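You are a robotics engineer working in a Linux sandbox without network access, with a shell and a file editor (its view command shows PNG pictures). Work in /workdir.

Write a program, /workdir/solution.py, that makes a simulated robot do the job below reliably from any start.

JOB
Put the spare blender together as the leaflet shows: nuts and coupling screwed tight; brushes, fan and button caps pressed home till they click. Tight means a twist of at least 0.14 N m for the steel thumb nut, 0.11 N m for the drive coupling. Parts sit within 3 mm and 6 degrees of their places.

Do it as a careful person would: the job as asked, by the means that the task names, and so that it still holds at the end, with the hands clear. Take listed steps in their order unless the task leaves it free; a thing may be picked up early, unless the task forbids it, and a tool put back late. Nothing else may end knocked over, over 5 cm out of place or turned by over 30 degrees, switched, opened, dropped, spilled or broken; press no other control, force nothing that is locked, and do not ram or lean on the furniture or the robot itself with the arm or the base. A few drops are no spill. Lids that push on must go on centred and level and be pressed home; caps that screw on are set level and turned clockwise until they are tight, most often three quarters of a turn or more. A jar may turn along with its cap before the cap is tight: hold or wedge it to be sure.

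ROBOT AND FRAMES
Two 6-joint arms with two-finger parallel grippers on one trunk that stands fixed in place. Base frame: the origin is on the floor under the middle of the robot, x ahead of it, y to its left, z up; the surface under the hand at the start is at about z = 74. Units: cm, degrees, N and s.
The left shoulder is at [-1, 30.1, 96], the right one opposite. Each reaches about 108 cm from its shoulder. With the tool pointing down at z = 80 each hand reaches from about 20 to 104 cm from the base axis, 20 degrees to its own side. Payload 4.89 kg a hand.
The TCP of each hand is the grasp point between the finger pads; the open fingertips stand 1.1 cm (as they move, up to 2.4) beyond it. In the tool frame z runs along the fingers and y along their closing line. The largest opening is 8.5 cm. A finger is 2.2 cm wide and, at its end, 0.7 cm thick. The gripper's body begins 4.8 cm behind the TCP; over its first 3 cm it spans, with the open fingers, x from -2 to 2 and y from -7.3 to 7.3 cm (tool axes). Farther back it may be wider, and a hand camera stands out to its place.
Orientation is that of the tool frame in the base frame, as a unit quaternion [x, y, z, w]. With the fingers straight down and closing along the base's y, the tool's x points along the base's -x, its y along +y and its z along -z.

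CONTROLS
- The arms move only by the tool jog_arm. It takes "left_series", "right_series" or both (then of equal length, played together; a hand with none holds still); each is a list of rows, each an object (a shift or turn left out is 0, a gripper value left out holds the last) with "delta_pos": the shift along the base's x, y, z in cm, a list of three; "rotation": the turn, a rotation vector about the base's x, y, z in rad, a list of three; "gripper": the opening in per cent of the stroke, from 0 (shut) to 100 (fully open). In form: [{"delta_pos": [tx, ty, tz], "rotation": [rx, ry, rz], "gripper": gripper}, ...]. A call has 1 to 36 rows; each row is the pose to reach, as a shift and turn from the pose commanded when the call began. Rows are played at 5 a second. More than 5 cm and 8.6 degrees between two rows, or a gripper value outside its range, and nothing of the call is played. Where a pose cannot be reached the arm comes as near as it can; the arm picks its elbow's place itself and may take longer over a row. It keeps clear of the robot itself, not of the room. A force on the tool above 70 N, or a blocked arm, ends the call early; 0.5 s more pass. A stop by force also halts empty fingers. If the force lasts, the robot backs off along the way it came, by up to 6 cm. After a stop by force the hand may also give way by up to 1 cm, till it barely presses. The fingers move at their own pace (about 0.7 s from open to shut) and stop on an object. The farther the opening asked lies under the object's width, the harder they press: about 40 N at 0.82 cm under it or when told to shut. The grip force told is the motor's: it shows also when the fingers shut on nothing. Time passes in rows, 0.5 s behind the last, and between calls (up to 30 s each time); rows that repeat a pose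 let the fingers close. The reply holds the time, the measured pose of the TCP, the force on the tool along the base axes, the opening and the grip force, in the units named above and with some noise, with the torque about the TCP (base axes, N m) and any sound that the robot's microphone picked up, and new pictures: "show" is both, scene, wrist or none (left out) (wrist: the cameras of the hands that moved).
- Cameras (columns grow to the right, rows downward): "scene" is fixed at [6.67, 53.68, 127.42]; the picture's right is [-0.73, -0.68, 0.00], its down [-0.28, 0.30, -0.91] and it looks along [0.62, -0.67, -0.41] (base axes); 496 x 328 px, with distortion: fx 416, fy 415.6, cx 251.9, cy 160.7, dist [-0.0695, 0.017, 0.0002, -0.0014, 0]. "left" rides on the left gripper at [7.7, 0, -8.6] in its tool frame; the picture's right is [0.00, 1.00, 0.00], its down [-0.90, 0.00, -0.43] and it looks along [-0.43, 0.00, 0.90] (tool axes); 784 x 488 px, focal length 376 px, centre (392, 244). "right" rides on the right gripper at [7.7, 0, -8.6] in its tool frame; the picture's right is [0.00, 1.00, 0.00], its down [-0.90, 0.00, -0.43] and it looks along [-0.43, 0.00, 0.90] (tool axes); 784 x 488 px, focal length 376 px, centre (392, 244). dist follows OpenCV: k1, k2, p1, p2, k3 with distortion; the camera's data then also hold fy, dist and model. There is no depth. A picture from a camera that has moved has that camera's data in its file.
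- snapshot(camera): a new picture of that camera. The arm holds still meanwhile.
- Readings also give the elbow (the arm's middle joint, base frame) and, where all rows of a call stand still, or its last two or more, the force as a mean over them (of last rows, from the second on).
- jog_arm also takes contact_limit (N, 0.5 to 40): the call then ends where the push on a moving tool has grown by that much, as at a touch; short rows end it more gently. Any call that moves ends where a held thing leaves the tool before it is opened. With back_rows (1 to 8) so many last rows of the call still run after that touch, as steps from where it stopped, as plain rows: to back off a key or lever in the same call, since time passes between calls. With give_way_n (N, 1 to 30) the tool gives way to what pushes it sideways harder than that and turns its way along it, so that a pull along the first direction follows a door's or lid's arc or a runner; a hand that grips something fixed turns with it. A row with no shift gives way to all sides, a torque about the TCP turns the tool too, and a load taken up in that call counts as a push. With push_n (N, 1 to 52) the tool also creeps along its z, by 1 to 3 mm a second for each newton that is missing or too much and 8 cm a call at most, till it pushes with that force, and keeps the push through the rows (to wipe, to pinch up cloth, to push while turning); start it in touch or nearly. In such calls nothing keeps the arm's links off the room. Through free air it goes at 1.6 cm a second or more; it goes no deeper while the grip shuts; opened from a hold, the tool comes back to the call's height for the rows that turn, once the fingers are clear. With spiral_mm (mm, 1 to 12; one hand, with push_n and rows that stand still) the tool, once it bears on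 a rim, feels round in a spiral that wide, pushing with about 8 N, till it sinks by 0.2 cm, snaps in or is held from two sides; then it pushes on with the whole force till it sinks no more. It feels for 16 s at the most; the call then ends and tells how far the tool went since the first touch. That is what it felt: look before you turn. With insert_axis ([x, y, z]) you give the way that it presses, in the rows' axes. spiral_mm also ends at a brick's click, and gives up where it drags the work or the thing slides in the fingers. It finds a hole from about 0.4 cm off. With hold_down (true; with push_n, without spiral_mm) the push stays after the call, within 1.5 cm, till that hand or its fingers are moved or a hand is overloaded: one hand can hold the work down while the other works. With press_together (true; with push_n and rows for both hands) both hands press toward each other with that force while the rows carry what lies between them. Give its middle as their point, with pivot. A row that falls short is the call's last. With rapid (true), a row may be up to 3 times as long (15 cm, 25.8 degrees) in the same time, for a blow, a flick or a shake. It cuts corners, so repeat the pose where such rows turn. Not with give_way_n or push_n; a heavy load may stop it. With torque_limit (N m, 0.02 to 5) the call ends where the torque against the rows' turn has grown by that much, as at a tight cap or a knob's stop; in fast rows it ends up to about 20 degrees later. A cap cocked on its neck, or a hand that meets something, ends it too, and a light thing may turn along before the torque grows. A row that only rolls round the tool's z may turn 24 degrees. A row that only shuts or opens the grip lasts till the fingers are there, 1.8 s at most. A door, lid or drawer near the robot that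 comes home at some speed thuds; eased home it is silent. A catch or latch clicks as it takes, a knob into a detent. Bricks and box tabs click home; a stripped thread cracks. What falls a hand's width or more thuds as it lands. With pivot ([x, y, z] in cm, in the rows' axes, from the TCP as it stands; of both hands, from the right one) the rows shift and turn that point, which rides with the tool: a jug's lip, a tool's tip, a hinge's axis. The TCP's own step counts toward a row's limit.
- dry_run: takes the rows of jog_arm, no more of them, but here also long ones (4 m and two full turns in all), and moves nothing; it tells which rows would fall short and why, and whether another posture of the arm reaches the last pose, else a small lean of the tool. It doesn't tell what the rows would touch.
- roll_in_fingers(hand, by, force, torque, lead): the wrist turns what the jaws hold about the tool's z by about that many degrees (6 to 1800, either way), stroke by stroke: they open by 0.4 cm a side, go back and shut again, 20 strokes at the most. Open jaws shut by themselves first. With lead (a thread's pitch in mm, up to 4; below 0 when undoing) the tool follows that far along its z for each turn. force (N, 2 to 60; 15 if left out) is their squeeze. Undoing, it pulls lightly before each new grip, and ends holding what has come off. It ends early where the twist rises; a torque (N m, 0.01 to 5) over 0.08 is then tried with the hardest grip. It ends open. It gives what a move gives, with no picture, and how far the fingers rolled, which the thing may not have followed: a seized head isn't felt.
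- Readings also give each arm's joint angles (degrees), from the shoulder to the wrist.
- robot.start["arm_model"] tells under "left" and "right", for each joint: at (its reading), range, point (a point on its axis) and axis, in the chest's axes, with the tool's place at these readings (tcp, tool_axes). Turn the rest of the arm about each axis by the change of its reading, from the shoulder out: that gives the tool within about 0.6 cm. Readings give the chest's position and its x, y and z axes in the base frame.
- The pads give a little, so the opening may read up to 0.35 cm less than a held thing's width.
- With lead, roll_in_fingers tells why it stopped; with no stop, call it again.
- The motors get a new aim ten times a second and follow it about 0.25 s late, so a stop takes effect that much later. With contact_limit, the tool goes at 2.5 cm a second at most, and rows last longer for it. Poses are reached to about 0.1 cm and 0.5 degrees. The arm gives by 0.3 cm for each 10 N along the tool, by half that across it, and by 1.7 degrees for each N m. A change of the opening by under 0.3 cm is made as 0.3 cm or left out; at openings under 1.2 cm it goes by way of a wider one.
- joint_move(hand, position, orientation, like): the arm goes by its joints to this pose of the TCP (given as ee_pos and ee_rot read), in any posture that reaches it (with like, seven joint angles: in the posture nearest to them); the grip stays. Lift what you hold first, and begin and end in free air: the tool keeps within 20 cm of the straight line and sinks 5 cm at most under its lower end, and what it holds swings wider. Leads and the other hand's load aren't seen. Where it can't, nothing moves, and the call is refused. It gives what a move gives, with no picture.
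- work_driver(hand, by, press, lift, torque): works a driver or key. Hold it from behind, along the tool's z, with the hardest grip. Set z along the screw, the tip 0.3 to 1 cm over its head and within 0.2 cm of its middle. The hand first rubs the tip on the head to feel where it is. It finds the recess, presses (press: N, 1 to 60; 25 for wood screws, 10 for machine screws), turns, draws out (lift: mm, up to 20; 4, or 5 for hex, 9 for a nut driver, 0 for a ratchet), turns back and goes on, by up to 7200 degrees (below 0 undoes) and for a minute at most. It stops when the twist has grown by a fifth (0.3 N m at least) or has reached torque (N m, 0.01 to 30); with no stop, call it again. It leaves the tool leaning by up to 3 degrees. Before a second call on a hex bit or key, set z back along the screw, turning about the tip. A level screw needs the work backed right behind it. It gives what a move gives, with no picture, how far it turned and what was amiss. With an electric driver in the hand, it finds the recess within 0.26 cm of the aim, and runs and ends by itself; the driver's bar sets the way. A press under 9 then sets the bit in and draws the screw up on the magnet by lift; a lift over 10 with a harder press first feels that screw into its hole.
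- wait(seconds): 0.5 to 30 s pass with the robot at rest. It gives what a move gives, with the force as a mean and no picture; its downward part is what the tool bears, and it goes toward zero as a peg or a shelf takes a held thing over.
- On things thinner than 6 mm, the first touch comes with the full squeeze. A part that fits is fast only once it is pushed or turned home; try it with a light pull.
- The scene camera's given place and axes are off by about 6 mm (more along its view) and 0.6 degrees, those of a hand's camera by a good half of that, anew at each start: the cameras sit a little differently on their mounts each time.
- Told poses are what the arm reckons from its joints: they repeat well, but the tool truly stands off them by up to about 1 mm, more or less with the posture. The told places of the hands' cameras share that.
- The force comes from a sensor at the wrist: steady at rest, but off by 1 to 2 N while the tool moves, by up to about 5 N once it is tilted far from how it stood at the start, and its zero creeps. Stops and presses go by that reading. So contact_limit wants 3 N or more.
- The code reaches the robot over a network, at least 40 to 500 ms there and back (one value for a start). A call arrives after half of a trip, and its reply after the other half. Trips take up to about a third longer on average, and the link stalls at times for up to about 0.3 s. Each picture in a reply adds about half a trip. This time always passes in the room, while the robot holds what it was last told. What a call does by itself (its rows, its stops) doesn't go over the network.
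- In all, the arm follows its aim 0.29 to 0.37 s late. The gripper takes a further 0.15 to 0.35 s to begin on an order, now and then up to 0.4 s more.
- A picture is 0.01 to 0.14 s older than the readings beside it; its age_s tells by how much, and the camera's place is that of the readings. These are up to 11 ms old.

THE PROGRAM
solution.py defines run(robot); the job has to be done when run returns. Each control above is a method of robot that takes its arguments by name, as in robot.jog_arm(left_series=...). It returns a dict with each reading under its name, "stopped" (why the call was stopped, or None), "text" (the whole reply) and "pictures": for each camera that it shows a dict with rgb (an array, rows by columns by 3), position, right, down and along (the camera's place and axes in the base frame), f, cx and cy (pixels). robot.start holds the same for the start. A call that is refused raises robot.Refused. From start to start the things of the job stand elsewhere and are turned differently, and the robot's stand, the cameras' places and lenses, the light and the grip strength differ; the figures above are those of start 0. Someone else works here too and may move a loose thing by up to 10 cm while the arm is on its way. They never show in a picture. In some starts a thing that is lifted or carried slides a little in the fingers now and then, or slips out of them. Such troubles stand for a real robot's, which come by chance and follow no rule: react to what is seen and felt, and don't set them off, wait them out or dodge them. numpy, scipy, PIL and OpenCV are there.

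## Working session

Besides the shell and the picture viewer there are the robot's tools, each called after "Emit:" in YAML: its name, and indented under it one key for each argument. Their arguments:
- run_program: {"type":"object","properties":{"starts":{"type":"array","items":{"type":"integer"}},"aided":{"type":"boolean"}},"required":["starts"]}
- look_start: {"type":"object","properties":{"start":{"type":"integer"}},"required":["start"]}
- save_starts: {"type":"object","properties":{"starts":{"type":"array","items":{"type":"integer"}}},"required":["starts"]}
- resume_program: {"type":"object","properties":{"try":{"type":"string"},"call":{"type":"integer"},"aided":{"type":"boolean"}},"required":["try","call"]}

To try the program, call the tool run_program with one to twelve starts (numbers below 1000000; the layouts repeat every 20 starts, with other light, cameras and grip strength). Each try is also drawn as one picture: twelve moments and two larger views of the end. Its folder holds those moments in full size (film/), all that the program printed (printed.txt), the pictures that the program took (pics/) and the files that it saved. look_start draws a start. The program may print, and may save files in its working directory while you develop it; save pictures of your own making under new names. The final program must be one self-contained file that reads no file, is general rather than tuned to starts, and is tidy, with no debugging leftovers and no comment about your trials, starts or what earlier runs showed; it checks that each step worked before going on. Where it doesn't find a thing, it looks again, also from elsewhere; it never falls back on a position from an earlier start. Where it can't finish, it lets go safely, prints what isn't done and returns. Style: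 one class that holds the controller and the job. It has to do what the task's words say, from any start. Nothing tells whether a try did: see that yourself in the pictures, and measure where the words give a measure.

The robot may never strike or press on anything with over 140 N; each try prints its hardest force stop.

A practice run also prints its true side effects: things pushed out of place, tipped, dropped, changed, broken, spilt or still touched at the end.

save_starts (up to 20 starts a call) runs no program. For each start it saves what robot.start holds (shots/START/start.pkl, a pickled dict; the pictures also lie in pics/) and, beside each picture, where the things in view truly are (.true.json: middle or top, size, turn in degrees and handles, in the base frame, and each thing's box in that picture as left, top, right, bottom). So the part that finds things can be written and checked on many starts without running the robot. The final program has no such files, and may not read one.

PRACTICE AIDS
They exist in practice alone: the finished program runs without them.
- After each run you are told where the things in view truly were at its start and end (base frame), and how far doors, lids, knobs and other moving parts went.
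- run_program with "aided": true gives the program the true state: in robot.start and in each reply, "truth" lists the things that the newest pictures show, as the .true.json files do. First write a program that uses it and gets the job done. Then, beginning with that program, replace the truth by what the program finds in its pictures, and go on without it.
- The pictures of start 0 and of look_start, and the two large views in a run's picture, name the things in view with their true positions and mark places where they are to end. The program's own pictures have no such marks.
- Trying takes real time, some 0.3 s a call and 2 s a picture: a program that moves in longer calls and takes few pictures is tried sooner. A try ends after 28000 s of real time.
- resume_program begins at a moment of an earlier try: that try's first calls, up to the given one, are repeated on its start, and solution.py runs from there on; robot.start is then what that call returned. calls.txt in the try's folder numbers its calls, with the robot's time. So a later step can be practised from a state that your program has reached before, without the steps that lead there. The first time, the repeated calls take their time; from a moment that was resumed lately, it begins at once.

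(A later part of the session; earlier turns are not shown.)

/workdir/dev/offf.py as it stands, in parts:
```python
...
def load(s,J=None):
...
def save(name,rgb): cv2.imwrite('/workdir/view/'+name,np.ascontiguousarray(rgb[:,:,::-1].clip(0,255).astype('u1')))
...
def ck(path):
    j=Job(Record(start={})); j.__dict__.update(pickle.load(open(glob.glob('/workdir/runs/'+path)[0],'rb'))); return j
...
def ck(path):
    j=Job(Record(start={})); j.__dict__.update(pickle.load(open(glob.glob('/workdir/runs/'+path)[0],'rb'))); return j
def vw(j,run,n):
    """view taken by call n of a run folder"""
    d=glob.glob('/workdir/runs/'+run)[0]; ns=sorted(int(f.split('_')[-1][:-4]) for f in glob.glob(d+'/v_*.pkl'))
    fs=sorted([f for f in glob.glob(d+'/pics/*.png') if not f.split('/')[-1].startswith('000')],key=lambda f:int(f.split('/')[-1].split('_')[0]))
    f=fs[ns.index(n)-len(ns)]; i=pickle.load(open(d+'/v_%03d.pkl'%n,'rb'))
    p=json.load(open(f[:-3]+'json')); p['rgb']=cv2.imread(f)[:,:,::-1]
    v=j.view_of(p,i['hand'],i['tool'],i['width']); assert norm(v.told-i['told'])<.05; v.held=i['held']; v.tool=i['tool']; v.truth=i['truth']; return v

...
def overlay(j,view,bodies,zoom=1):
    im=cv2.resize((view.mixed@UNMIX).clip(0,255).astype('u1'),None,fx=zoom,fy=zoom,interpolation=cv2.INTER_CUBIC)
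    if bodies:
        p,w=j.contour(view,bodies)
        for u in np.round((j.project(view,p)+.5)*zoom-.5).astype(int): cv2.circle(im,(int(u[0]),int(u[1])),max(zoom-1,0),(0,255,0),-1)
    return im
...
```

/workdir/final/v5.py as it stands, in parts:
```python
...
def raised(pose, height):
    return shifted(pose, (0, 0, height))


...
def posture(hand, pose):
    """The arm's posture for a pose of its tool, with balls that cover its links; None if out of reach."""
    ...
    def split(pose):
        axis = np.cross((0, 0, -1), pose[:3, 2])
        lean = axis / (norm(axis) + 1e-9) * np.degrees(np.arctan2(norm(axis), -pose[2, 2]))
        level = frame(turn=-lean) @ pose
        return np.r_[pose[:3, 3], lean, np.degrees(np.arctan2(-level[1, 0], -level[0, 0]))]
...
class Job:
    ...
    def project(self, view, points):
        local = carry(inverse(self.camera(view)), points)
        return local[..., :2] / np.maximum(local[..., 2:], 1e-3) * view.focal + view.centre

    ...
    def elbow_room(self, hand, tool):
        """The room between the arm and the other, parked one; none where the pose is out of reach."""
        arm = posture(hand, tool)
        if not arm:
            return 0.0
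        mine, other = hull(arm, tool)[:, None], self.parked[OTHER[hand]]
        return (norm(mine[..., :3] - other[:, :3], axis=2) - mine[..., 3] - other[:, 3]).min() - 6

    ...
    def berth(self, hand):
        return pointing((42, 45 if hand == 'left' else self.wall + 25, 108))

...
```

```bash
cd /workdir; cat dev/st.sh; cat dev/logtail.py; cat dev/x30.py; cat dev/x21.py; cat /tmp/a5.py; cat dev/offf.py
```

```text
#!/bin/bash
# st.sh RUN STEP : short log of one step
awk -v k=$2 '/^#### step/{on=($3==k)} on' runs/$1/log.txt | grep -v "checkpoint\|^   #\|^!!!!\|   grip\|^hold.*True" | sed 's/  */ /g; s/\[ /[/g; s/ \]/]/g' | cut -c1-${3:-150}


import pickle, time, os, traceback, glob
np.set_printoptions(precision=2, suppress=True, linewidth=250)
LOG=open('log.txt','w',buffering=1)
def say(*a): print(*[('%.2f'%x if isinstance(x,(float,np.floating)) else x) for x in a],file=LOG)
class Dev(Job):
    n=0; k=0; truth=None
    def call(s,name,**a):
        r=super().call(name,**a); s.n+=1
        if r.get('truth'): s.truth=r['truth']
        extra=[l for l in r['text'].split('\n') if l and not l.startswith(('time:','left_','right_','chest','taken','stops so far','left joints','right joints','truth'))]
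        if extra or r['stopped']: say('   #%d'%s.n,name,' | '.join(extra)[:200].replace('the force on the tool changed by as much as was asked; the commanded pose now lies on the row\'s line, as far along as the tool got','touch'))
        return r
    def rep(s,tag,h='right'): say('  ',tag,'#%d'%s.n,'p',s.tool(h)[:3,3],'F',np.array(s.state[h+'_wrist_force']),'w',s.width(h),'g',s.state[h+'_grip_force'])
    def keep(s):
        pickle.dump({k:v for k,v in s.__dict__.items() if k not in('robot','state')},open('ck_%d.pkl'%s.n,'wb')); say('== checkpoint',s.n,'t',s.state['time'],'cpu %.0f'%time.process_time())
    def back(s,path): s.__dict__.update(pickle.load(open(glob.glob('/workdir/runs/'+path)[0],'rb')))
    def look(s,hand):
        v=super().look(hand)
        pickle.dump(dict(hand=hand,tool=s.tool(hand),width=s.width(hand),told=v.told,held=v.held,truth=s.truth),open('v_%03d.pkl'%s.n,'wb')); return v
    def complete(s,step):
        s.k=[x is step for x in STEPS].index(True); s.keep(); say('#### step',s.k,step.kind); return super().complete(step)
    def true(s,kind):
        word={'board':'circuit','mount':'rubber mount'}.get(kind,kind)
        say('   TRUTH',[(t['centre'],t.get('tilt',0),t['yaw']) for t in s.truth or [] if word in t['name'] and 'stand' not in t['name']])
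    def search(s,thing):
        s.keep(); super().search(thing); say('search',thing.kind,thing.lost,thing.pose[:3,3],thing.pose[:3,2]); s.true(thing.kind)
    def align(s,v,d):
        f=super().align(v,d); e=s.mount_error[v[0].hand]; say('align',f.pose[:3,3],f.match,e[:3,3],turn_of(e)); return f
    def grip(s,h,o): super().grip(h,o); s.rep('grip %.2f'%o,h)
    def sight(s,p):
        say('plan',p.thing.kind,p.hand,p.strain,'makeshift'*p.makeshift,p.goal[:3,3],'#%d'%s.n); a=p.thing.pose
        r=super().sight(p); say('seen',p.thing.pose[:3,3],p.thing.pose[:3,3]-a[:3,3],r); return r
    def check_hold(s,v):
        a=s.load.hold; r=super().check_hold(v); d=s.load.hold@inverse(a); say('hold',carry(d,(0,0,1.8))-(0,0,1.8),turn_of(d),r); return r
    def enter(s,step,goal):
        s.keep(); r=super().enter(step,goal); say('enter',r,goal[:3,3],'off',(s.tool('right')@s.load.hold)[:3,3]-goal[:3,3]); return r
    def spiral(s): super().spiral(); s.rep('spiral')
    def screw(s,step): r=super().screw(step); s.rep('screw %s'%r); return r
    def confirm(s,thing,seat,fast):
        try: super().confirm(thing,seat,fast)
        finally: say('placed',thing.kind,seat[:3,3],fast); s.true(thing.kind)
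    def fetch(s,step):
        try: return super().fetch(step)
        except Exception as e: say('!!!!',repr(e),'#%d'%s.n,traceback.format_exc() if type(e)!=RuntimeError else ''); raise
    def insert(s,step,plan):
        try: return super().insert(step,plan)
        except Exception as e: say('!!!!',repr(e),'#%d'%s.n,traceback.format_exc() if type(e)!=RuntimeError else ''); raise
def upto(j,n):
    try:
        while j.k<n: j.complete(STEPS[j.k]); j.k+=1
        j.park('right'); print('done')
    except Exception as e: say(traceback.format_exc()); print('FAILED at',j.k,repr(e))
def run(robot): Dev(robot).run()


class Fuzz(Dev):
    """practice only: lets each part go once on its way, to exercise the recovery"""
    armed=False; skip=0
    def follow(s,hand,path,opening=None,**o):
        load=s.load_of(hand)
        if load and s.armed and len(path)>=7 and s.gripping():
            if s.skip: s.skip-=1
            else:
                s.armed=False; n=min(len(path),34); k=1+int((n-3)*s.rng.random()**1.5); start=s.tool(hand); rows=[]
                for i,p in enumerate(path[:k+3]):
                    rows.append({'delta_pos':(p[:3,3]-start[:3,3]).tolist(),'rotation':np.radians(turn_of(p[:3,:3]@start[:3,:3].T)).tolist()})
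                rows[k]['gripper']=float(min(100,(load.width+0.6)/0.085))
                s.call('jog_arm',**{hand+'_series':rows}); s.call('wait',seconds=0.5)
                s.jog(hand,np.zeros((3,3)),opening=max(load.width-KINDS[load.thing.kind].squeeze,0))
                say('DROP',load.thing.kind,'from',(path[k]@load.hold)[:3,3],'#%d'%s.n)
                raise RuntimeError('let go')
        return super().follow(hand,path,opening,**o)
    def screw(s,step):
        s.jog('right',np.zeros((4,3)),push_n=8); say('unscrewed at',(s.tool('right')@s.load.hold)[:3,3]); return True
    def complete(s,step):
        s.k=[x is step for x in STEPS].index(True); s.keep(); say('#### step',s.k,step.kind)
        s.armed=s.rng.random()<(0.4 if step.kind in BULKY else 0.6 if step.kind=='mount' else 1); s.skip=int(step.kind=='brush' and s.rng.random()<0.5)
        for n in range(7):
            try:
                s.recover(); s.insert(step,s.fetch(step)); say('RESULT',s.k,step.kind,'ok',n); return True
            except MISHAPS as t: say('MISHAP',step.kind,t,'#%d'%s.n)
        say('RESULT',s.k,step.kind,'FAIL'); s.true(step.kind)
        try: s.recover()
        except MISHAPS: s.let_go()
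        t=max((t for t in s.things if t.kind==step.kind and not t.seat),key=lambda t:t.fallen)
        t.pose,t.lost,t.seat,t.fallen=s.find(step.host).pose@step.seat,False,True,False
        return False
def run(robot):
    j=Fuzz(robot); j.survey(); j.rng=np.random.default_rng(int(abs(j.plate.pose[:2,3].sum())*1e5)); bad=[]
    for st in STEPS:
        if not j.complete(st):
            bad.append(st.kind)
            if st.kind in BULKY: break
    j.withdraw(); print('practice ended; failed:',bad)
    raise SystemError('practice build, not a solution')

def retry(j,f):
    for _ in range(5):
        try: j.recover(); return f()
        except MISHAPS as e: say('retry',repr(e))
def run(robot):
    j=Dev(robot); j.survey(); s=int(os.getcwd().split('start')[-1]) if 'start' in os.getcwd() else 0
    rng=np.random.default_rng(s); mode='housing' if s<14 else 'motor'
    if mode=='housing':
        st=STEPS[10]; h=j.find('housing'); tilt=(90,270)[s%2]
        def lay():
            if h.lost: j.search(h)
            ps=[[p[0]@spin(a)] for p in j.resting_places(h,tilt) for a in (0,180)]; rng.shuffle(ps)
            plan=next(p for p in (j.plan(h,h.pose,q,(45,),['right']) for q in ps) if p)
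            if not j.sight(plan): raise RuntimeError('moved')
            j.take(plan); j.travel('right',raised(plan.goal@inverse(j.load.hold),2)); return plan.goal
        P=retry(j,lay); say('laid',P[:3,2:4].T)
        j.load=None; j.jog('right',np.zeros((3,3)),opening=3); j.nudge('right',-7*j.tool('right')[:3,2],3); j.nudge('right',(0,0,14),3)
    else:
        if mode=='deck': j.complete(STEPS[10])
        st=STEPS[11 if mode=='deck' else 4]; plan=retry(j,lambda:j.fetch(st)); h=plan.thing
        a=rng.uniform(0,6.3); r=3.5 if mode=='deck' else 2
        P=turned(shifted(plan.goal,(r*np.cos(a),r*np.sin(a),3.8 if mode=='deck' else 5)),(0,0,rng.uniform(-20,20)))
        j.travel('right',P@inverse(j.load.hold)); j.load=None; j.jog('right',np.zeros((3,3)),opening=8); j.nudge('right',(0,0,8),3)
    h.pose,h.lost,h.fallen=P,True,True
    try:
        if mode=='motor': plan=retry(j,lambda:j.fetch(st)); print('motor held' if plan else 'motor lost'); plan and j.aim(plan,j.plate,1.2)
        else: j.complete(st); print('recovered')
    except Exception as e: say(traceback.format_exc()); print('FAILED',repr(e))
    j.withdraw()
exec(open('/workdir/dev/offf.py').read())
def J(n):
    j=Job(Record(start={})); j.__dict__.update(pickle.load(open(f'/tmp/j{n}.pkl','rb'))); return j
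def seat(j,n):
    for s in STEPS[:n]:
        t=next(t for t in j.things if t.kind==s.kind and not t.seat); t.pose=j.find(s.host).pose@s.seat; t.seat=True
def fake(j,near,wide):
    j.look_around=lambda p: near; j.scan_table=lambda: wide; j.travel=lambda *a: None
    so=j.search_on
    def search_on(v,t,h,w):
        t0=time.time(); r=so(v,t,h,w); print(h and h.kind,w,'%.0fs'%(time.time()-t0),[('%.2f m%.2f p%.2f'%(s.score,s.match,s.paint),carry(s.pose,bounds(SHAPES[t.kind])[0]),s.pose[:3,2]) for s in r]); return r
    j.search_on=search_on
import pickle,sys,time,os
open('/tmp/all_%d.py'%os.getpid(),'w').write(open('/workdir/final/solution.py').read())
exec(compile(open('/tmp/all_%d.py'%os.getpid()).read(),'/tmp/all_%d.py'%os.getpid(),'exec'))
np.set_printoptions(precision=2, suppress=True, linewidth=200)
def load(s,J=None):
    j=(J or Job)(Record(start={})); vs=[]; truth={}
    for d in pickle.load(open(f'/workdir/data/sv_{s}.pkl','rb')):
        p=dict(d['pic']); p['rgb']=cv2.imdecode(p['rgb'],1)
        vs.append(j.view_of(p,d['hand'],d['tool'],d['width']))
        for t in d['truth'] or []:
            truth[(t['name'],round(t['centre'][0]),round(t['centre'][1]))]=t
    for h in HANDS:
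        sh=shade_of(np.vstack([v.mixed[::4,::4][v.clear[::4,::4]>0] for v in vs if v.hand==h]))
        j.wood[h]=np.median(sh[(sh[:,2]>0.2)&(sh[:,1]>0.08)],0)
    return j,vs,list(truth.values())
def save(name,rgb): cv2.imwrite('/workdir/view/'+name,np.ascontiguousarray(rgb[:,:,::-1].clip(0,255).astype('u1')))
NAMES={'rubber mount':'mount','blender motor':'motor','circuit board':'board','capacitor':'capacitor','blender housing':'housing','blender deck':'deck','shaft seal':'seal','carbon brush':'brush','cooling fan':'fan','steel thumb nut':'nut','drive coupling':'coupling',**{c+' button cap':c for c in BUTTONS}}
exec(open('/workdir/dev/pfit.py').read())
I4=np.eye(4)
def old(j,name):
    d=pickle.load(open(f'/workdir/runs/005_start2/{name}.pkl','rb')); p=d['pic']
    cam=frame(p['position']); cam[:3,:3]=np.c_[p['right'],p['down'],p['along']]
    m=frame((7.7,0,-8.6)); m[:3,:3]=np.c_[[0,1,0],[-.9,0,-.43],[-.43,0,.9]]
    return j.view_of(p,'right',cam@inverse(m),8.5)
import json,glob
MOUNT=frame((7.7,0,-8.6)); MOUNT[:3,:3]=Rotation.from_matrix(np.c_[[0,1,0],[-.902,0,-.432],[-.432,0,.902]]).as_matrix()
def ck(path):
    j=Job(Record(start={})); j.__dict__.update(pickle.load(open(glob.glob('/workdir/runs/'+path)[0],'rb'))); return j
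def pics(run): return sorted(glob.glob(f'/workdir/runs/{run}_*/pics/*_right.png'),key=lambda f:int(f.split('/')[-1].split('_')[0]))
def pic(j,f,width=3):
    p=json.load(open(f[:-3]+'json')); p['rgb']=cv2.imread(f)[:,:,::-1]
    cam=frame(p['position']); cam[:3,:3]=np.c_[p['right'],p['down'],p['along']]
    return j.view_of(p,'right',cam@inverse(MOUNT),width)
def ck(path):
    j=Job(Record(start={})); j.__dict__.update(pickle.load(open(glob.glob('/workdir/runs/'+path)[0],'rb'))); return j
def vw(j,run,n):
    """view taken by call n of a run folder"""
    d=glob.glob('/workdir/runs/'+run)[0]; ns=sorted(int(f.split('_')[-1][:-4]) for f in glob.glob(d+'/v_*.pkl'))
    fs=sorted([f for f in glob.glob(d+'/pics/*.png') if not f.split('/')[-1].startswith('000')],key=lambda f:int(f.split('/')[-1].split('_')[0]))
    f=fs[ns.index(n)-len(ns)]; i=pickle.load(open(d+'/v_%03d.pkl'%n,'rb'))
    p=json.load(open(f[:-3]+'json')); p['rgb']=cv2.imread(f)[:,:,::-1]
    v=j.view_of(p,i['hand'],i['tool'],i['width']); assert norm(v.told-i['told'])<.05; v.held=i['held']; v.tool=i['tool']; v.truth=i['truth']; return v

_ck=ck
def ck(path):
    j=_ck(path)
    for t in j.things: t.barred=[b for b in getattr(t,'barred',[]) if b.shape==(4,4)]; t.fallen=getattr(t,'fallen',False)
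    j.parked={hand: hull(posture(hand, j.berth(hand)), j.berth(hand)) for hand in HANDS}
    return j

def files(run): return sorted([f for f in glob.glob(f'/workdir/runs/{run}/pics/*.png') if not f.split('/')[-1].startswith('000')],key=lambda f:int(f.split('/')[-1].split('_')[0]))
def fview(j,f,width=8.5):
    p=json.load(open(f[:-3]+'json')); p['rgb']=cv2.imread(f)[:,:,::-1]
    cam=frame(p['position']); cam[:3,:3]=Rotation.from_matrix(np.c_[p['right'],p['down'],p['along']]).as_matrix()
    tool=cam@inverse(MOUNT); v=j.view_of(p,'left' if 'left' in f.split('/')[-1] else 'right',tool,width); v.tool=tool; v.name=f.split('/')[-1]; return v
def overlay(j,view,bodies,zoom=1):
    im=cv2.resize((view.mixed@UNMIX).clip(0,255).astype('u1'),None,fx=zoom,fy=zoom,interpolation=cv2.INTER_CUBIC)
    if bodies:
        p,w=j.contour(view,bodies)
        for u in np.round((j.project(view,p)+.5)*zoom-.5).astype(int): cv2.circle(im,(int(u[0]),int(u[1])),max(zoom-1,0),(0,255,0),-1)
    return im
def survey(run,verbose=True):
    j=Job(Record(start={})); vs=[fview(j,f) for f in files(run)[:27]]
    n=next(i for i,v in enumerate(vs) if v.tool[2,3]<99); sv=vs[:n]
    j.gauge_wood(sv); j.find_plate(sv,j.chart(sv,*AREA)); j.plate.seat=True
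    cv=[v for v in vs[n:n+5] if norm(carry(v.tool,(0,0,19))-j.plate.pose[:3,3]-(0,0,1.5))<1.2]
    return j,sv,cv
```

```bash
cd /workdir; dev/st.sh 044_start6 18 170 | head -70
```

```text
#### step 18 yellow
plan yellow right 4.06 [53.07 -23.43 85.51] #1939
seen [47.45 -8.09 74.] [0.01 -0. 0.] True
DROP yellow from [50.25 -15.77 88.91] #1954
MISHAP yellow let go #1954
search yellow False [28.84 -1.67 75.3] [0. 0. -1.]
 TRUTH []
plan yellow left 54.03 [37.54 -21.46 75.02] #2002
seen [28.8 -1.43 75.3] [-0.03 0.24 0.] True
MISHAP yellow the left hand fell short #2020
MISHAP yellow the left hand fell short #2021
MISHAP yellow the left hand fell short #2022
plan yellow left 16.99 [38. -7. 74.] #2028
seen [38.25 -20.42 75.01] [-0.21 0.12 -0.01] False
plan yellow left 16.95 [38. -7. 74.] #2033
seen [38.25 -20.42 75.01] [0. 0. 0.] True
MISHAP yellow the yellow is not in the fingers #2052
plan yellow left 16.96 [38. -7. 74.] #2054
seen [38.24 -20.4 75.01] [-0.01 0.02 0.] True
MISHAP yellow the yellow is not in the fingers #2073
plan yellow left 16.97 [38. -7. 74.] #2075
seen [38.26 -20.42 75.01] [0.02 -0.02 -0.] True
MISHAP yellow the yellow is not in the fingers #2094
RESULT 18 yellow FAIL
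 TRUTH []
```

```bash
cd /workdir; awk '/^#### step/{on=($3==18)} on' runs/044_start6/log.txt | cut -c1-330 | sed -n 8,50p; ls runs/044_start6 | grep ck_ | tr '\n' ' '
```

```text
   grip 2.74 #1955 p [ 51.23 -18.27  91.63] F [-1.   0.1  1.2] w 2.72 g 0.00
== checkpoint 1956 t 4131.80 cpu 486
search yellow False [28.84 -1.67 75.3 ] [ 0.  0. -1.]
   TRUTH []
plan yellow left 54.03  [ 37.54 -21.46  75.02] #2002
seen [28.8  -1.43 75.3 ] [-0.03  0.24  0.  ] True
   grip 1.04 #2017 p [29.88 -0.22 76.72] F [ 1.4 -3.   1.2] w 2.00 g 38.50
   #2020 jog_arm left hand out of reach, approached as far as the arm can: row 14 (row 14: the arm would meet the other arm; short by 0.4 cm and 1.0 degrees)
!!!! RuntimeError('the left hand fell short') #2020 
MISHAP yellow the left hand fell short #2020
   #2021 jog_arm left hand out of reach, approached as far as the arm can: row 3 (row 3: the arm would meet the other arm; short by 0.1 cm and 3.0 degrees)
MISHAP yellow the left hand fell short #2021
   #2022 jog_arm left hand out of reach, approached as far as the arm can: row 3 (row 3: the arm would meet the other arm; short by 0.3 cm and 2.0 degrees)
MISHAP yellow the left hand fell short #2022
   #2025 jog_arm stopped in row 8 (left hand): touch
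   #2026 jog_arm stopped in row 3 (left hand): touch
   grip 2.74 #2027 p [ 39.41 -19.5   76.81] F [ 0.6 -3.5  1.3] w 2.76 g 0.00
plan yellow left 16.99  [38. -7. 74.] #2028
seen [ 38.25 -20.42  75.01] [-0.21  0.12 -0.01] False
plan yellow left 16.95  [38. -7. 74.] #2033
seen [ 38.25 -20.42  75.01] [0. 0. 0.] True
   #2045 jog_arm left hand out of reach, approached as far as the arm can: row 1 (row 1: the arm would meet the other arm; short by 0.5 cm and 0.0 degrees)
   #2046 jog_arm left hand out of reach, approached as far as the arm can: row 1 (row 1: the arm would meet the other arm; short by 2.2 cm and 0.0 degrees)
   #2047 jog_arm left hand out of reach, approached as far as the arm can: row 1 (row 1: the arm would meet the other arm; short by 1.6 cm and 0.0 degrees)
   #2048 jog_arm left hand out of reach, approached as far as the arm can: row 1 (row 1: the arm would meet the other arm; short by 1.6 cm and 0.0 degrees)
   #2049 jog_arm left hand out of reach, approached as far as the arm can: row 1 (row 1: the arm would meet the other arm; short by 1.6 cm and 0.0 degrees)
   #2050 jog_arm left hand out of reach, approached as far as the arm can: row 1 (row 1: the arm would meet the other arm; short by 1.6 cm and 0.0 degrees)
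   #2051 jog_arm left hand out of reach, approached as far as the arm can: row 1 (row 1: the arm would meet the other arm; short by 1.6 cm and 0.0 degrees)
   grip 1.04 #2052 p [ 36.44 -22.21  79.72] F [-2.1  0.8 -0.4] w 1.04 g 0.10
!!!! RuntimeError('the yellow is not in the fingers') #2052 
MISHAP yellow the yellow is not in the fingers #2052
   grip 2.74 #2053 p [ 36.44 -22.21  79.72] F [-1.8  0.7 -0.5] w 2.76 g 0.10
plan yellow left 16.96  [38. -7. 74.] #2054
seen [ 38.24 -20.4   75.01] [-0.01  0.02  0.  ] True
   #2059 jog_arm left hand out of reach, approached as far as the arm can: row 1 (row 1: the arm would meet the other arm; short by 0.4 cm and 0.0 degrees)
   #2060 jog_arm left hand out of reach, approached as far as the arm can: row 1 (row 1: the arm would meet the other arm; short by 0.3 cm and 0.0 degrees)
   #2066 jog_arm left hand out of reach, approached as far as the arm can: row 1 (row 1: the arm would meet the other arm; short by 0.5 cm and 0.0 degrees)
   #2067 jog_arm left hand out of reach, approached as far as the arm can: row 1 (row 1: the arm would meet the other arm; short by 2.4 cm and 0.0 degrees)
   #2068 jog_arm left hand out of reach, approached as far as the arm can: row 1 (row 1: the arm would meet the other arm; short by 1.7 cm and 0.0 degrees)
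   #2069 jog_arm left hand out of reach, approached as far as the arm can: row 1 (row 1: the arm would meet the other arm; short by 1.7 cm and 0.0 degrees)
   #2070 jog_arm left hand out of reach, approached as far as the arm can: row 1 (row 1: the arm would meet the other arm; short by 1.7 cm and 0.0 degrees)
   #2071 jog_arm left hand out of reach, approached as far as the arm can: row 1 (row 1: the arm would meet the other arm; short by 1.7 cm and 0.0 degrees)
   #2072 jog_arm left hand out of reach, approached as far as the arm can: row 1 (row 1: the arm would meet the other arm; short by 1.7 cm and 0.0 degrees)
ck_1004.pkl ck_102.pkl ck_1049.pkl ck_1094.pkl ck_1141.pkl ck_1155.pkl ck_1175.pkl ck_1186.pkl ck_1200.pkl ck_1232.pkl ck_1243.pkl ck_125.pkl ck_1277.pkl ck_1293.pkl ck_1311.pkl ck_1323.pkl ck_1372.pkl ck_139.pkl ck_1421.pkl ck_1485.pkl ck_1579.pkl ck_1596.pkl ck_1614.pkl ck_1647.pkl ck_165.pkl ck_1668.pkl ck_1683.pkl ck_1740.pkl ck_1756.pkl ck_1770.pkl ck_1832.pkl ck_184.pkl ck_1856.pkl ck_1916.pkl ck_192.pkl ck_1939.pkl ck_1956.pkl ck_2096.pkl ck_2112.pkl ck_2170.pkl ck_218.pkl ck_279.pkl ck_289.pkl ck_305.pkl ck_321.pkl ck_343.pkl ck_409.pkl ck_435.pkl ck_477.pkl ck_48.pkl ck_567.pkl ck_593.pkl ck_605.pkl ck_650.pkl ck_662.pkl ck_69.pkl ck_707.pkl ck_719.pkl ck_766.pkl ck_780.pkl ck_81.pkl ck_837.pkl ck_847.pkl ck_867.pkl ck_912.pkl ck_957.pkl 
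```

```bash
cd /workdir; awk '/^#### step/{on=($3==18)} on' runs/044_start14/log.txt | cut -c1-260 | sed -n 5,60p
```

```text
DROP yellow from [ 37.6  -34.45  76.52] #1630
!!!! RuntimeError('let go') #1630 
MISHAP yellow let go #1630
   grip 2.74 #1631 p [ 37.92 -28.48  78.98] F [ 0.4 -1.4 -0.2] w 2.72 g 0.10
== checkpoint 1632 t 3179.90 cpu 505
search yellow False [ 38.94 -36.35  74.04] [-0.  0.  1.]
   TRUTH []
plan yellow right 8.49  [ 39. -23.  74.] #1640
seen [ 38.9 -36.3  74. ] [-0.04  0.06 -0.04] True
   grip 1.04 #1654 p [ 38.88 -36.    76.89] F [ 0.3 -1.2 -0.6] w 2.08 g 41.60
   #1658 jog_arm stopped in row 4 (right hand): touch
   grip 2.74 #1659 p [ 38.66 -22.83  78.36] F [ 0.7 -0.7 -0.6] w 2.76 g 0.20
plan yellow right 4.06  [ 53.29 -23.73  85.51] #1660
!!!! RuntimeError('the yellow is not where it was') #1664 
MISHAP yellow the yellow is not where it was #1664
== checkpoint 1664 t 3244.80 cpu 511
search yellow False [ 41.59 -25.01  75.28] [ 0.  0. -1.]
   TRUTH []
plan yellow right 90.05  [ 38.  -30.   75.3] #1672
seen [ 41.59 -24.99  75.3 ] [0.   0.01 0.02] True
   #1682 jog_arm stopped in row 1 (right hand): the force on the tool passed its limit at 70 N (the readings are from after the stop); the commanded pose is now the measured one
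   grip 1.04 #1682 p [ 41.59 -24.97  76.66] F [ 0.6 -0.1 -0.4] w 2.08 g 42.60
   #1686 jog_arm stopped in row 8 (right hand): touch
   grip 2.74 #1687 p [ 38.02 -29.96  76.67] F [ 0.3 -1.2  0.4] w 2.72 g 0.10
plan yellow right 49.64  [ 38.   -30.65  75.02] #1688
seen [ 38.05 -30.03  75.3 ] [ 0.05 -0.03  0.  ] True
   grip 1.04 #1697 p [ 39.53 -30.7   76.69] F [0.1 0.3 1.4] w 2.00 g 38.90
   #1700 jog_arm stopped in row 21 (right hand): the held thing left the tool; the commanded pose is now the measured one
!!!! RuntimeError('the right hand was stopped on its way') #1700 
MISHAP yellow the right hand was stopped on its way #1700
   grip 2.74 #1701 p [ 38.09 -31.91  79.17] F [0.3 0.9 0.9] w 2.72 g 0.10
plan yellow left 62.73  [ 37.54 -23.46  75.02] #1703
seen [ 36.12 -29.93  75.01] [-1.93  0.11 -0.29] False
plan yellow right 10.54  [ 38. -23.  74.] #1708
seen [ 35.91 -30.04  75.01] [-0.2  -0.11 -0.  ] True
   grip 1.04 #1717 p [ 37.37 -27.84  76.6 ] F [ 0.7 -0.6 -0.1] w 2.04 g 42.80
   #1721 jog_arm stopped in row 4 (right hand): touch
   grip 2.74 #1722 p [ 36.65 -22.06  78.2 ] F [ 0.2  0.3 -1.8] w 2.72 g 0.00
plan yellow right 4.06  [ 53.29 -23.73  85.51] #1723
seen [ 38.57 -23.58  75.01] [ 0.57 -0.58  1.01] False
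plan yellow right 45.07  [ 39.   -23.65  75.02] #1727
seen [ 38.58 -23.55  75.01] [ 0.01  0.04 -0.  ] True
   grip 1.04 #1740 p [ 38.26 -24.1   76.57] F [ 0.3 -0.5  0.1] w 2.04 g 42.20
   #1744 jog_arm stopped in row 3 (right hand): touch
   grip 2.74 #1745 p [ 39.03 -23.07  78.  ] F [ 0.3 -0.3 -0.2] w 2.72 g 0.00
plan yellow right 10.52  [ 39. -23.  74.] #1746
!!!! RuntimeError('the yellow is not where it was') #1749 
MISHAP yellow the yellow is not where it was #1749
== checkpoint 1749 t 3451.00 cpu 538
search yellow False [ 34.72 -26.5   75.3 ] [ 0. -0. -1.]
   TRUTH []
plan yellow left 54.35  [ 37.54 -23.46  75.02] #1758
seen [ 34.64 -26.46  75.3 ] [-0.07  0.03 -0.  ] True
   grip 1.04 #1765 p [ 35.71 -25.27  76.74] F [-0.1 -0.5 -2.5] w 1.96 g 38.50
   #1768 jog_arm left hand out of reach, approached as far as the arm can: row 15 (row 15: the arm would meet the other arm; short by 1.2 cm and 2.0 degrees)
!!!! RuntimeError('the left hand fell short') #1768 
```

```bash
cd /workdir; grep -h "would meet" runs/04[2-4]_*/log.txt | sed 's/.*jog_arm//' | cut -c1-60 | sort | uniq -c; grep -l "would meet" runs/0[34]*/log.txt; cat > /tmp/c1.py <<'E'
exec(open('/tmp/a5.py').read())
j=ck('044_start6/ck_1956.pkl')
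print(j.wall,j.middle,j.border,j.front,j.berth('right')[:3,3]); print(j.parked['right'])
import glob
for n in (2003,2006,2029,2031,2034,2036,2055,2057):
    pass
for f in sorted(glob.glob('runs/044_start6/v_20*.pkl')):
    d=pickle.load(open(f,'rb')); t=d['tool']
    if d['hand']=='left': print(f[-8:],t[:3,3],t[:3,2],t[:3,0],'%.1f'%j.elbow_room('left',t))
E
python3 /tmp/c1.py; sed -n 2018,2024p runs/044_start6/calls.txt | cut -c1-250
```

```text
     43  left hand out of reach, approached as far as the arm can: r
runs/033_start52/log.txt
runs/034_start67/log.txt
runs/040_start2/log.txt
runs/044_start14/log.txt
runs/044_start6/log.txt
-63.0 -21.867924983097428 20.764150033805144 21.5 [ 42. -38. 108.]
[[ -8.4  -36.28 135.61   6.  ]
 [ 16.44 -44.14 133.34   6.  ]
 [ 23.61 -46.12 132.69   6.  ]
 [ 28.99 -47.59 132.2    6.1 ]
 [ 30.58 -41.81 132.2    4.3 ]
 [ 30.62 -34.87 132.2    4.3 ]
 [ 37.18 -36.67 132.2    4.3 ]
 [ 42.   -38.   134.     4.3 ]
 [ 42.   -38.   127.2    4.  ]
 [ 42.   -38.   110.     5.  ]
 [ 42.   -38.   118.     5.  ]
 [ 35.   -38.   118.     4.  ]]
2004.pkl [30.31 -2.24 84.71] [-0.66  0.26 -0.71] [ 0.66 -0.26 -0.71] 14.9
2006.pkl [29.94 -0.49 81.71] [-0.47 -0.53 -0.71] [ 0.48  0.52 -0.71] 32.3
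2018.pkl [29.88 -0.22 76.72] [-0.48 -0.52 -0.71] [ 0.47  0.53 -0.71] 34.9
2031.pkl [ 36.06 -19.37  84.62] [ 0.64 -0.3  -0.71] [ 0.64 -0.3   0.71] 9.9
2033.pkl [ 36.62 -22.4   81.62] [ 0.5   0.5  -0.71] [0.5  0.5  0.71] 4.0
2035.pkl [ 35.9  -19.32  84.61] [ 0.64 -0.3  -0.71] [ 0.64 -0.3   0.71] 10.0
2037.pkl [ 36.36 -22.27  81.57] [ 0.5   0.5  -0.71] [0.5  0.5  0.71] 4.3
2056.pkl [ 35.88 -19.33  84.6 ] [ 0.64 -0.3  -0.71] [ 0.64 -0.3   0.71] 10.0
2058.pkl [ 36.41 -22.28  81.56] [ 0.5   0.5  -0.71] [0.5  0.5  0.71] 4.2
2077.pkl [ 35.84 -19.28  84.56] [ 0.65 -0.3  -0.7 ] [ 0.64 -0.3   0.71] 10.1
2079.pkl [ 36.38 -22.23  81.6 ] [ 0.5   0.5  -0.71] [0.5  0.5  0.71] 4.3
2018 4257.4 s snapshot
2019 4259.8 s jog_arm
2020 4263.8 s jog_arm
2021 4265.6 s jog_arm
2022 4267.4 s jog_arm
2023 4276.1 s jog_arm
2024 4277.7 s jog_arm
```

```bash
cd /workdir; cat > /tmp/c1.py <<'E'
exec(open('/tmp/a5.py').read())
j=ck('044_start6/ck_1956.pkl')
for n,dz in ((2058,-1.85),(2058,0),(2056,0)):
    t=raised(pickle.load(open('runs/044_start6/v_%d.pkl'%n,'rb'))['tool'],dz)
    a=posture('left',t); print(n,a.bend,a.skew,a.roll); b=a.balls
    print(np.c_[b,norm(b[:,:3]-(6,-42,96),axis=1)-b[:,3],norm(b[:,:3]-(3,-33,96),axis=1)-b[:,3]])
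import pickle
st=pickle.load(open(glob.glob('shots/*/start.pkl')[0],'rb'))
print(st['arm_model']['right'])
E
python3 /tmp/c1.py; grep -n "would meet" runs/044_start14/log.txt runs/040_start2/log.txt runs/034_start67/log.txt runs/033_start52/log.txt| cut -c1-200 | awk -F: '!s[$1]++'
```

```text
2058 66.94329586124435 -40.9873980929117 -60.626142392220196
[[ 18.13   9.58 120.72   6.    52.47  45.51]
 [ 27.88 -10.51 107.12   6.    33.92  29.33]
 [ 30.4  -16.36 103.23   6.    30.13  26.86]
 [ 32.3  -20.75 100.31   6.1   27.98  25.95]
 [ 26.79 -23.13 100.31   4.3   24.1   21.81]
 [ 19.97 -24.23 100.94   4.3   18.83  15.43]
 [ 22.49 -30.09  98.58   4.3   16.21  15.58]
 [ 23.45 -35.29  98.11   4.3   14.51  16.39]
 [ 26.84 -31.89  93.3    4.    19.32  20.02]]
2058 66.58053972039784 -40.9873980929117 -60.626142392220196
[[ 17.89  10.14 121.55   6.    53.26  46.3 ]
 [ 27.8  -10.33 108.62   6.    34.47  29.9 ]
 [ 30.37 -16.29 104.93   6.    30.54  27.29]
 [ 32.3  -20.75 102.16   6.1   28.26  26.25]
 [ 26.79 -23.13 102.16   4.3   24.44  22.18]
 [ 19.97 -24.23 102.79   4.3   19.3   15.97]
 [ 22.49 -30.09 100.43   4.3   16.52  15.9 ]
 [ 23.45 -35.29  99.96   4.3   14.81  16.66]
 [ 26.84 -31.89  95.15   4.    19.18  19.88]]
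2056 110.70788535245003 -24.417609153603614 -152.68445327470536
[[ 17.3   17.94 129.2    6.    63.44  56.46]
 [ 24.61   6.74 106.72   6.    47.26  40.49]
 [ 26.44   3.41 100.3    6.    43.98  37.51]
 [ 27.82   0.91  95.48   6.1   42.04  35.92]
 [ 22.56  -1.99  95.48   4.3   39.01  32.37]
 [ 16.02  -3.99  94.35   4.3   35.04  27.54]
 [ 18.57  -8.63  98.62   4.3   31.46  24.74]
 [ 19.3  -11.5  103.03   4.3   29.71  23.58]
 [ 23.64 -13.55  98.21   4.    29.55  24.45]]
{'at': [-16.02, -22.48, 0.0, 119.1, 96.53, 89.96, -15.86], 'range': [[-170.0, 170.0], [-95.0, 112.0], [0.0, 0.0], [2.0, 164.0], [-66.0, 273.0], [-170.0, 170.0], [-175.0, 175.0]], 'point': [[6.0, -42.0, 0.0], [9.81, -28.74, 0.0], [9.81, -28.74, 0.0], [-9.43, -36.84, 39.27], [28.0, -47.59, 34.75], [31.5, -35.38, 34.75], [41.1, -38.13, 24.74]], 'axis': [[0.0, 0.0, 1.0], [0.276, 0.9611, 0.0], [0.0, 0.0, 0.0], [0.276, 0.9611, 0.0], [-0.276, -0.9611, 0.0], [-0.9611, 0.276, 0.0015], [-0.0012, 0.001, -1.0]], 'slides': [False, False, False, False, False, False, False], 'tcp': [41.09, -38.12, 10.53], 'tool_axes': [[-1.0, 0.0029, 0.0013], [0.0029, 1.0, 0.001], [-0.0012, 0.001, -1.0]]}
runs/044_start14/log.txt:264:   #889 jog_arm left hand out of reach, approached as far as the arm can: row 19 (row 19: the arm would meet the other arm; short by 0.6 cm and 4.0 degrees)
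runs/040_start2/log.txt:18:   #93 jog_arm right hand out of reach, approached as far as the arm can: row 19 (row 19: the arm would meet the other arm; short by 1.0 cm and 0.0 degrees)
runs/034_start67/log.txt:511:   #809 jog_arm right hand out of reach, approached as far as the arm can: row 29 (row 29: the arm would meet the robot's body; short by 0.8 cm and 0.0 degrees)
runs/033_start52/log.txt:185:   #289 jog_arm right hand out of reach, approached as far as the arm can: row 25 (row 25: the arm would meet the other arm; short by 1.8 cm and 6.0 degrees)
```

```bash
cd /workdir; for r in 15 6 7 8; do echo == $r; dev/st.sh 044_start$r 7 170 | head -24; done
```

```text
== 15
#### step 7 fan
plan fan right 2.43 [66.13 -16.95 82.48] #425
seen [71.21 -33.3 74.] [0.01 -0.05 -0.01] True
DROP fan from [67.07 -19.77 94.6] #443
MISHAP fan let go #443
search fan False [55.49 -34.98 74.] [-0. 0. 1.]
 TRUTH [([55.6, -35.0, 74.7], 179, -11.0)]
plan fan right 2.60 [66.13 -16.95 82.48] #453
MISHAP fan the fan is not where it was #457
search fan True [55.49 -34.98 74.] [-0. 0. 1.]
 TRUTH [([55.6, -35.0, 74.7], 179, -11.0)]
MISHAP fan the fan is not to be seen #502
search fan False [55.52 -35. 74.] [-0. 0. 1.]
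 TRUTH [([55.6, -35.0, 74.7], 179, -11.0)]
plan fan right 2.60 [66.13 -16.95 82.48] #510
MISHAP fan the fan is not where it was #514
search fan True [55.52 -35. 74.] [-0. 0. 1.]
 TRUTH [([55.6, -35.0, 74.7], 179, -11.0)]
MISHAP fan the fan is not to be seen #559
search fan False [55.49 -35. 74.01] [-0. 0. 1.]
 TRUTH [([55.6, -35.0, 74.7], 179, -11.0)]
plan fan right 2.60 [66.13 -16.95 82.48] #567
MISHAP fan the fan is not where it was #571
search fan True [55.49 -35. 74.01] [-0. 0. 1.]
== 6
#### step 7 fan
plan fan right 2.20 [61.14 -21.84 82.48] #567
seen [76.4 -21.19 74.] [-0. 0.01 0.01] True
DROP fan from [67. -21.59 90.11] #591
MISHAP fan let go #591
search fan False [76.89 -21.53 73.99] [-0. 0. 1.]
 TRUTH [([77.0, -21.6, 74.7], 180, 152.0)]
plan fan right 2.26 [61.14 -21.84 82.48] #601
MISHAP fan the fan is not where it was #605
search fan True [76.89 -21.53 73.99] [-0. 0. 1.]
 TRUTH [([77.0, -21.6, 74.7], 180, 152.0)]
MISHAP fan the fan is not to be seen #650
search fan False [76.92 -21.53 74.] [-0. -0. 1.]
 TRUTH [([77.0, -21.6, 74.7], 180, 152.0)]
plan fan right 2.28 [61.14 -21.84 82.48] #658
MISHAP fan the fan is not where it was #662
search fan True [76.92 -21.53 74.] [-0. -0. 1.]
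 TRUTH [([77.0, -21.6, 74.7], 180, 152.0)]
MISHAP fan the fan is not to be seen #707
search fan False [76.92 -21.52 74.] [-0. -0. 1.]
 TRUTH [([77.0, -21.6, 74.7], 180, 152.0)]
plan fan right 2.27 [61.14 -21.84 82.48] #715
MISHAP fan the fan is not where it was #719
search fan False [60.67 -23.04 75.53] [0. -0. 1.]
== 7
#### step 7 fan
plan fan right 1.98 [66.28 -17.04 82.48] #528
seen [47.87 -22.85 74.] [-0.04 -0.02 -0.] True
DROP fan from [56.42 -20.07 87.63] #546
MISHAP fan let go #546
search fan False [46.33 -18.33 74.] [0. 0. 1.]
 TRUTH [([46.4, -18.3, 74.7], 180, -48.0)]
plan fan right 1.96 [66.28 -17.04 82.48] #556
MISHAP fan the fan is not where it was #560
search fan True [46.33 -18.33 74.] [0. 0. 1.]
 TRUTH [([46.4, -18.3, 74.7], 180, -48.0)]
MISHAP fan the fan is not to be seen #605
search fan False [46.34 -18.29 74.01] [-0. -0. 1.]
 TRUTH [([46.4, -18.3, 74.7], 180, -48.0)]
plan fan right 1.96 [66.28 -17.04 82.48] #613
seen [46.35 -18.32 74.] [0.01 -0.03 -0.01] True
enter True [66.27 -16.96 82.48] off [0.01 -0.05 0.12]
placed fan [66.27 -16.96 82.48] 0.00
 TRUTH [([66.3, -16.9, 83.3], 180, 24.0)]
MISHAP fan the fan sits too high #654
plan fan right 2.48 [66.31 -17.02 82.48] #654
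seen [66.25 -16.93 83.73] [-0.02 -0.02 0.01] True
 spiral #673 p [66.12 -17.28 85.92] F [4.2 4.3 8.2] w 5.24 g 36.40
enter False [66.27 -16.95 82.48] off [-0.16 -0.21 1.3]
== 8
#### step 7 fan
plan fan right 2.18 [71.13 -21.99 82.48] #747
seen [86.63 -25.91 74.] [0.05 -0.02 -0.] True
DROP fan from [75.01 -22.95 92.98] #760
MISHAP fan let go #760
search fan False [73.83 -31.04 74.] [-0. -0. 1.]
 TRUTH [([73.7, -30.9, 75.6], 21, -158.0)]
plan fan right 4.71 [71.13 -21.99 82.48] #807
MISHAP fan the fan is not where it was #811
search fan True [73.83 -31.04 74.] [-0. -0. 1.]
 TRUTH [([73.7, -30.9, 75.6], 21, -158.0)]
MISHAP fan the fan is not to be seen #856
search fan False [73.71 -30.91 74.01] [-0. -0. 1.]
 TRUTH [([73.7, -30.9, 75.6], 21, -158.0)]
plan fan right 4.51 [71.13 -21.99 82.48] #903
MISHAP fan the fan is not where it was #907
search fan True [73.71 -30.91 74.01] [-0. -0. 1.]
 TRUTH [([73.7, -30.9, 75.6], 21, -158.0)]
MISHAP fan the fan is not to be seen #952
search fan False [73.9 -31. 74.01] [-0. 0. 1.]
 TRUTH [([73.7, -30.9, 75.6], 21, -158.0)]
plan fan right 4.78 [71.13 -21.99 82.48] #997
MISHAP fan the fan is not where it was #1001
search fan True [73.9 -31. 74.01] [-0. 0. 1.]
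```

```bash
cd /workdir; cat > /tmp/c2.py <<'E'
exec(open('/tmp/a5.py').read())
def crop(j,v,p,r=70,z=3,bodies=None):
    im=overlay(j,v,bodies,z); u=(j.project(v,np.array(p,float))*z).astype(int); R=r*z
    im=np.pad(im,((R,R),(R,R),(0,0))); u=u.clip(0,np.array(im.shape[1::-1])-2*R-1)
    return im[u[1]:u[1]+2*R,u[0]:u[0]+2*R]
def ns(run,lo,hi): return [n for n in sorted(int(f.split('_')[-1][:-4]) for f in glob.glob(f'runs/{run}/v_*.pkl')) if lo<=n<=hi]
def lastck(run,n): return ck(f"{run}/ck_{max(k for k in (int(f.split('_')[-1][:-4]) for f in glob.glob(f'runs/{run}/ck_*.pkl')) if k<=n)}.pkl")
def grid(ims,c):
    ims=ims+[0*ims[0]]*(-len(ims)%c); return np.vstack([np.hstack(ims[i:i+c]) for i in range(0,len(ims),c)])
E
cat > /tmp/c3.py <<'E'
exec(open('/tmp/c2.py').read())
ims=[]
for run,lo,hi,p in (('044_start15',425,431,(71.2,-33.3,74.7)),('044_start15',454,457,(55.6,-35,74.7)),('044_start6',602,605,(77,-21.6,74.7)),('044_start8',808,811,(73.7,-30.9,75.6))):
    j=lastck(run,lo)
    for n in ns(run,lo,hi)[:2]: ims.append(crop(j,vw(j,run,n),p,95,2))
save('fan.png',grid(ims,4))
E
python3 /tmp/c3.py
```

```text
(no output)
```

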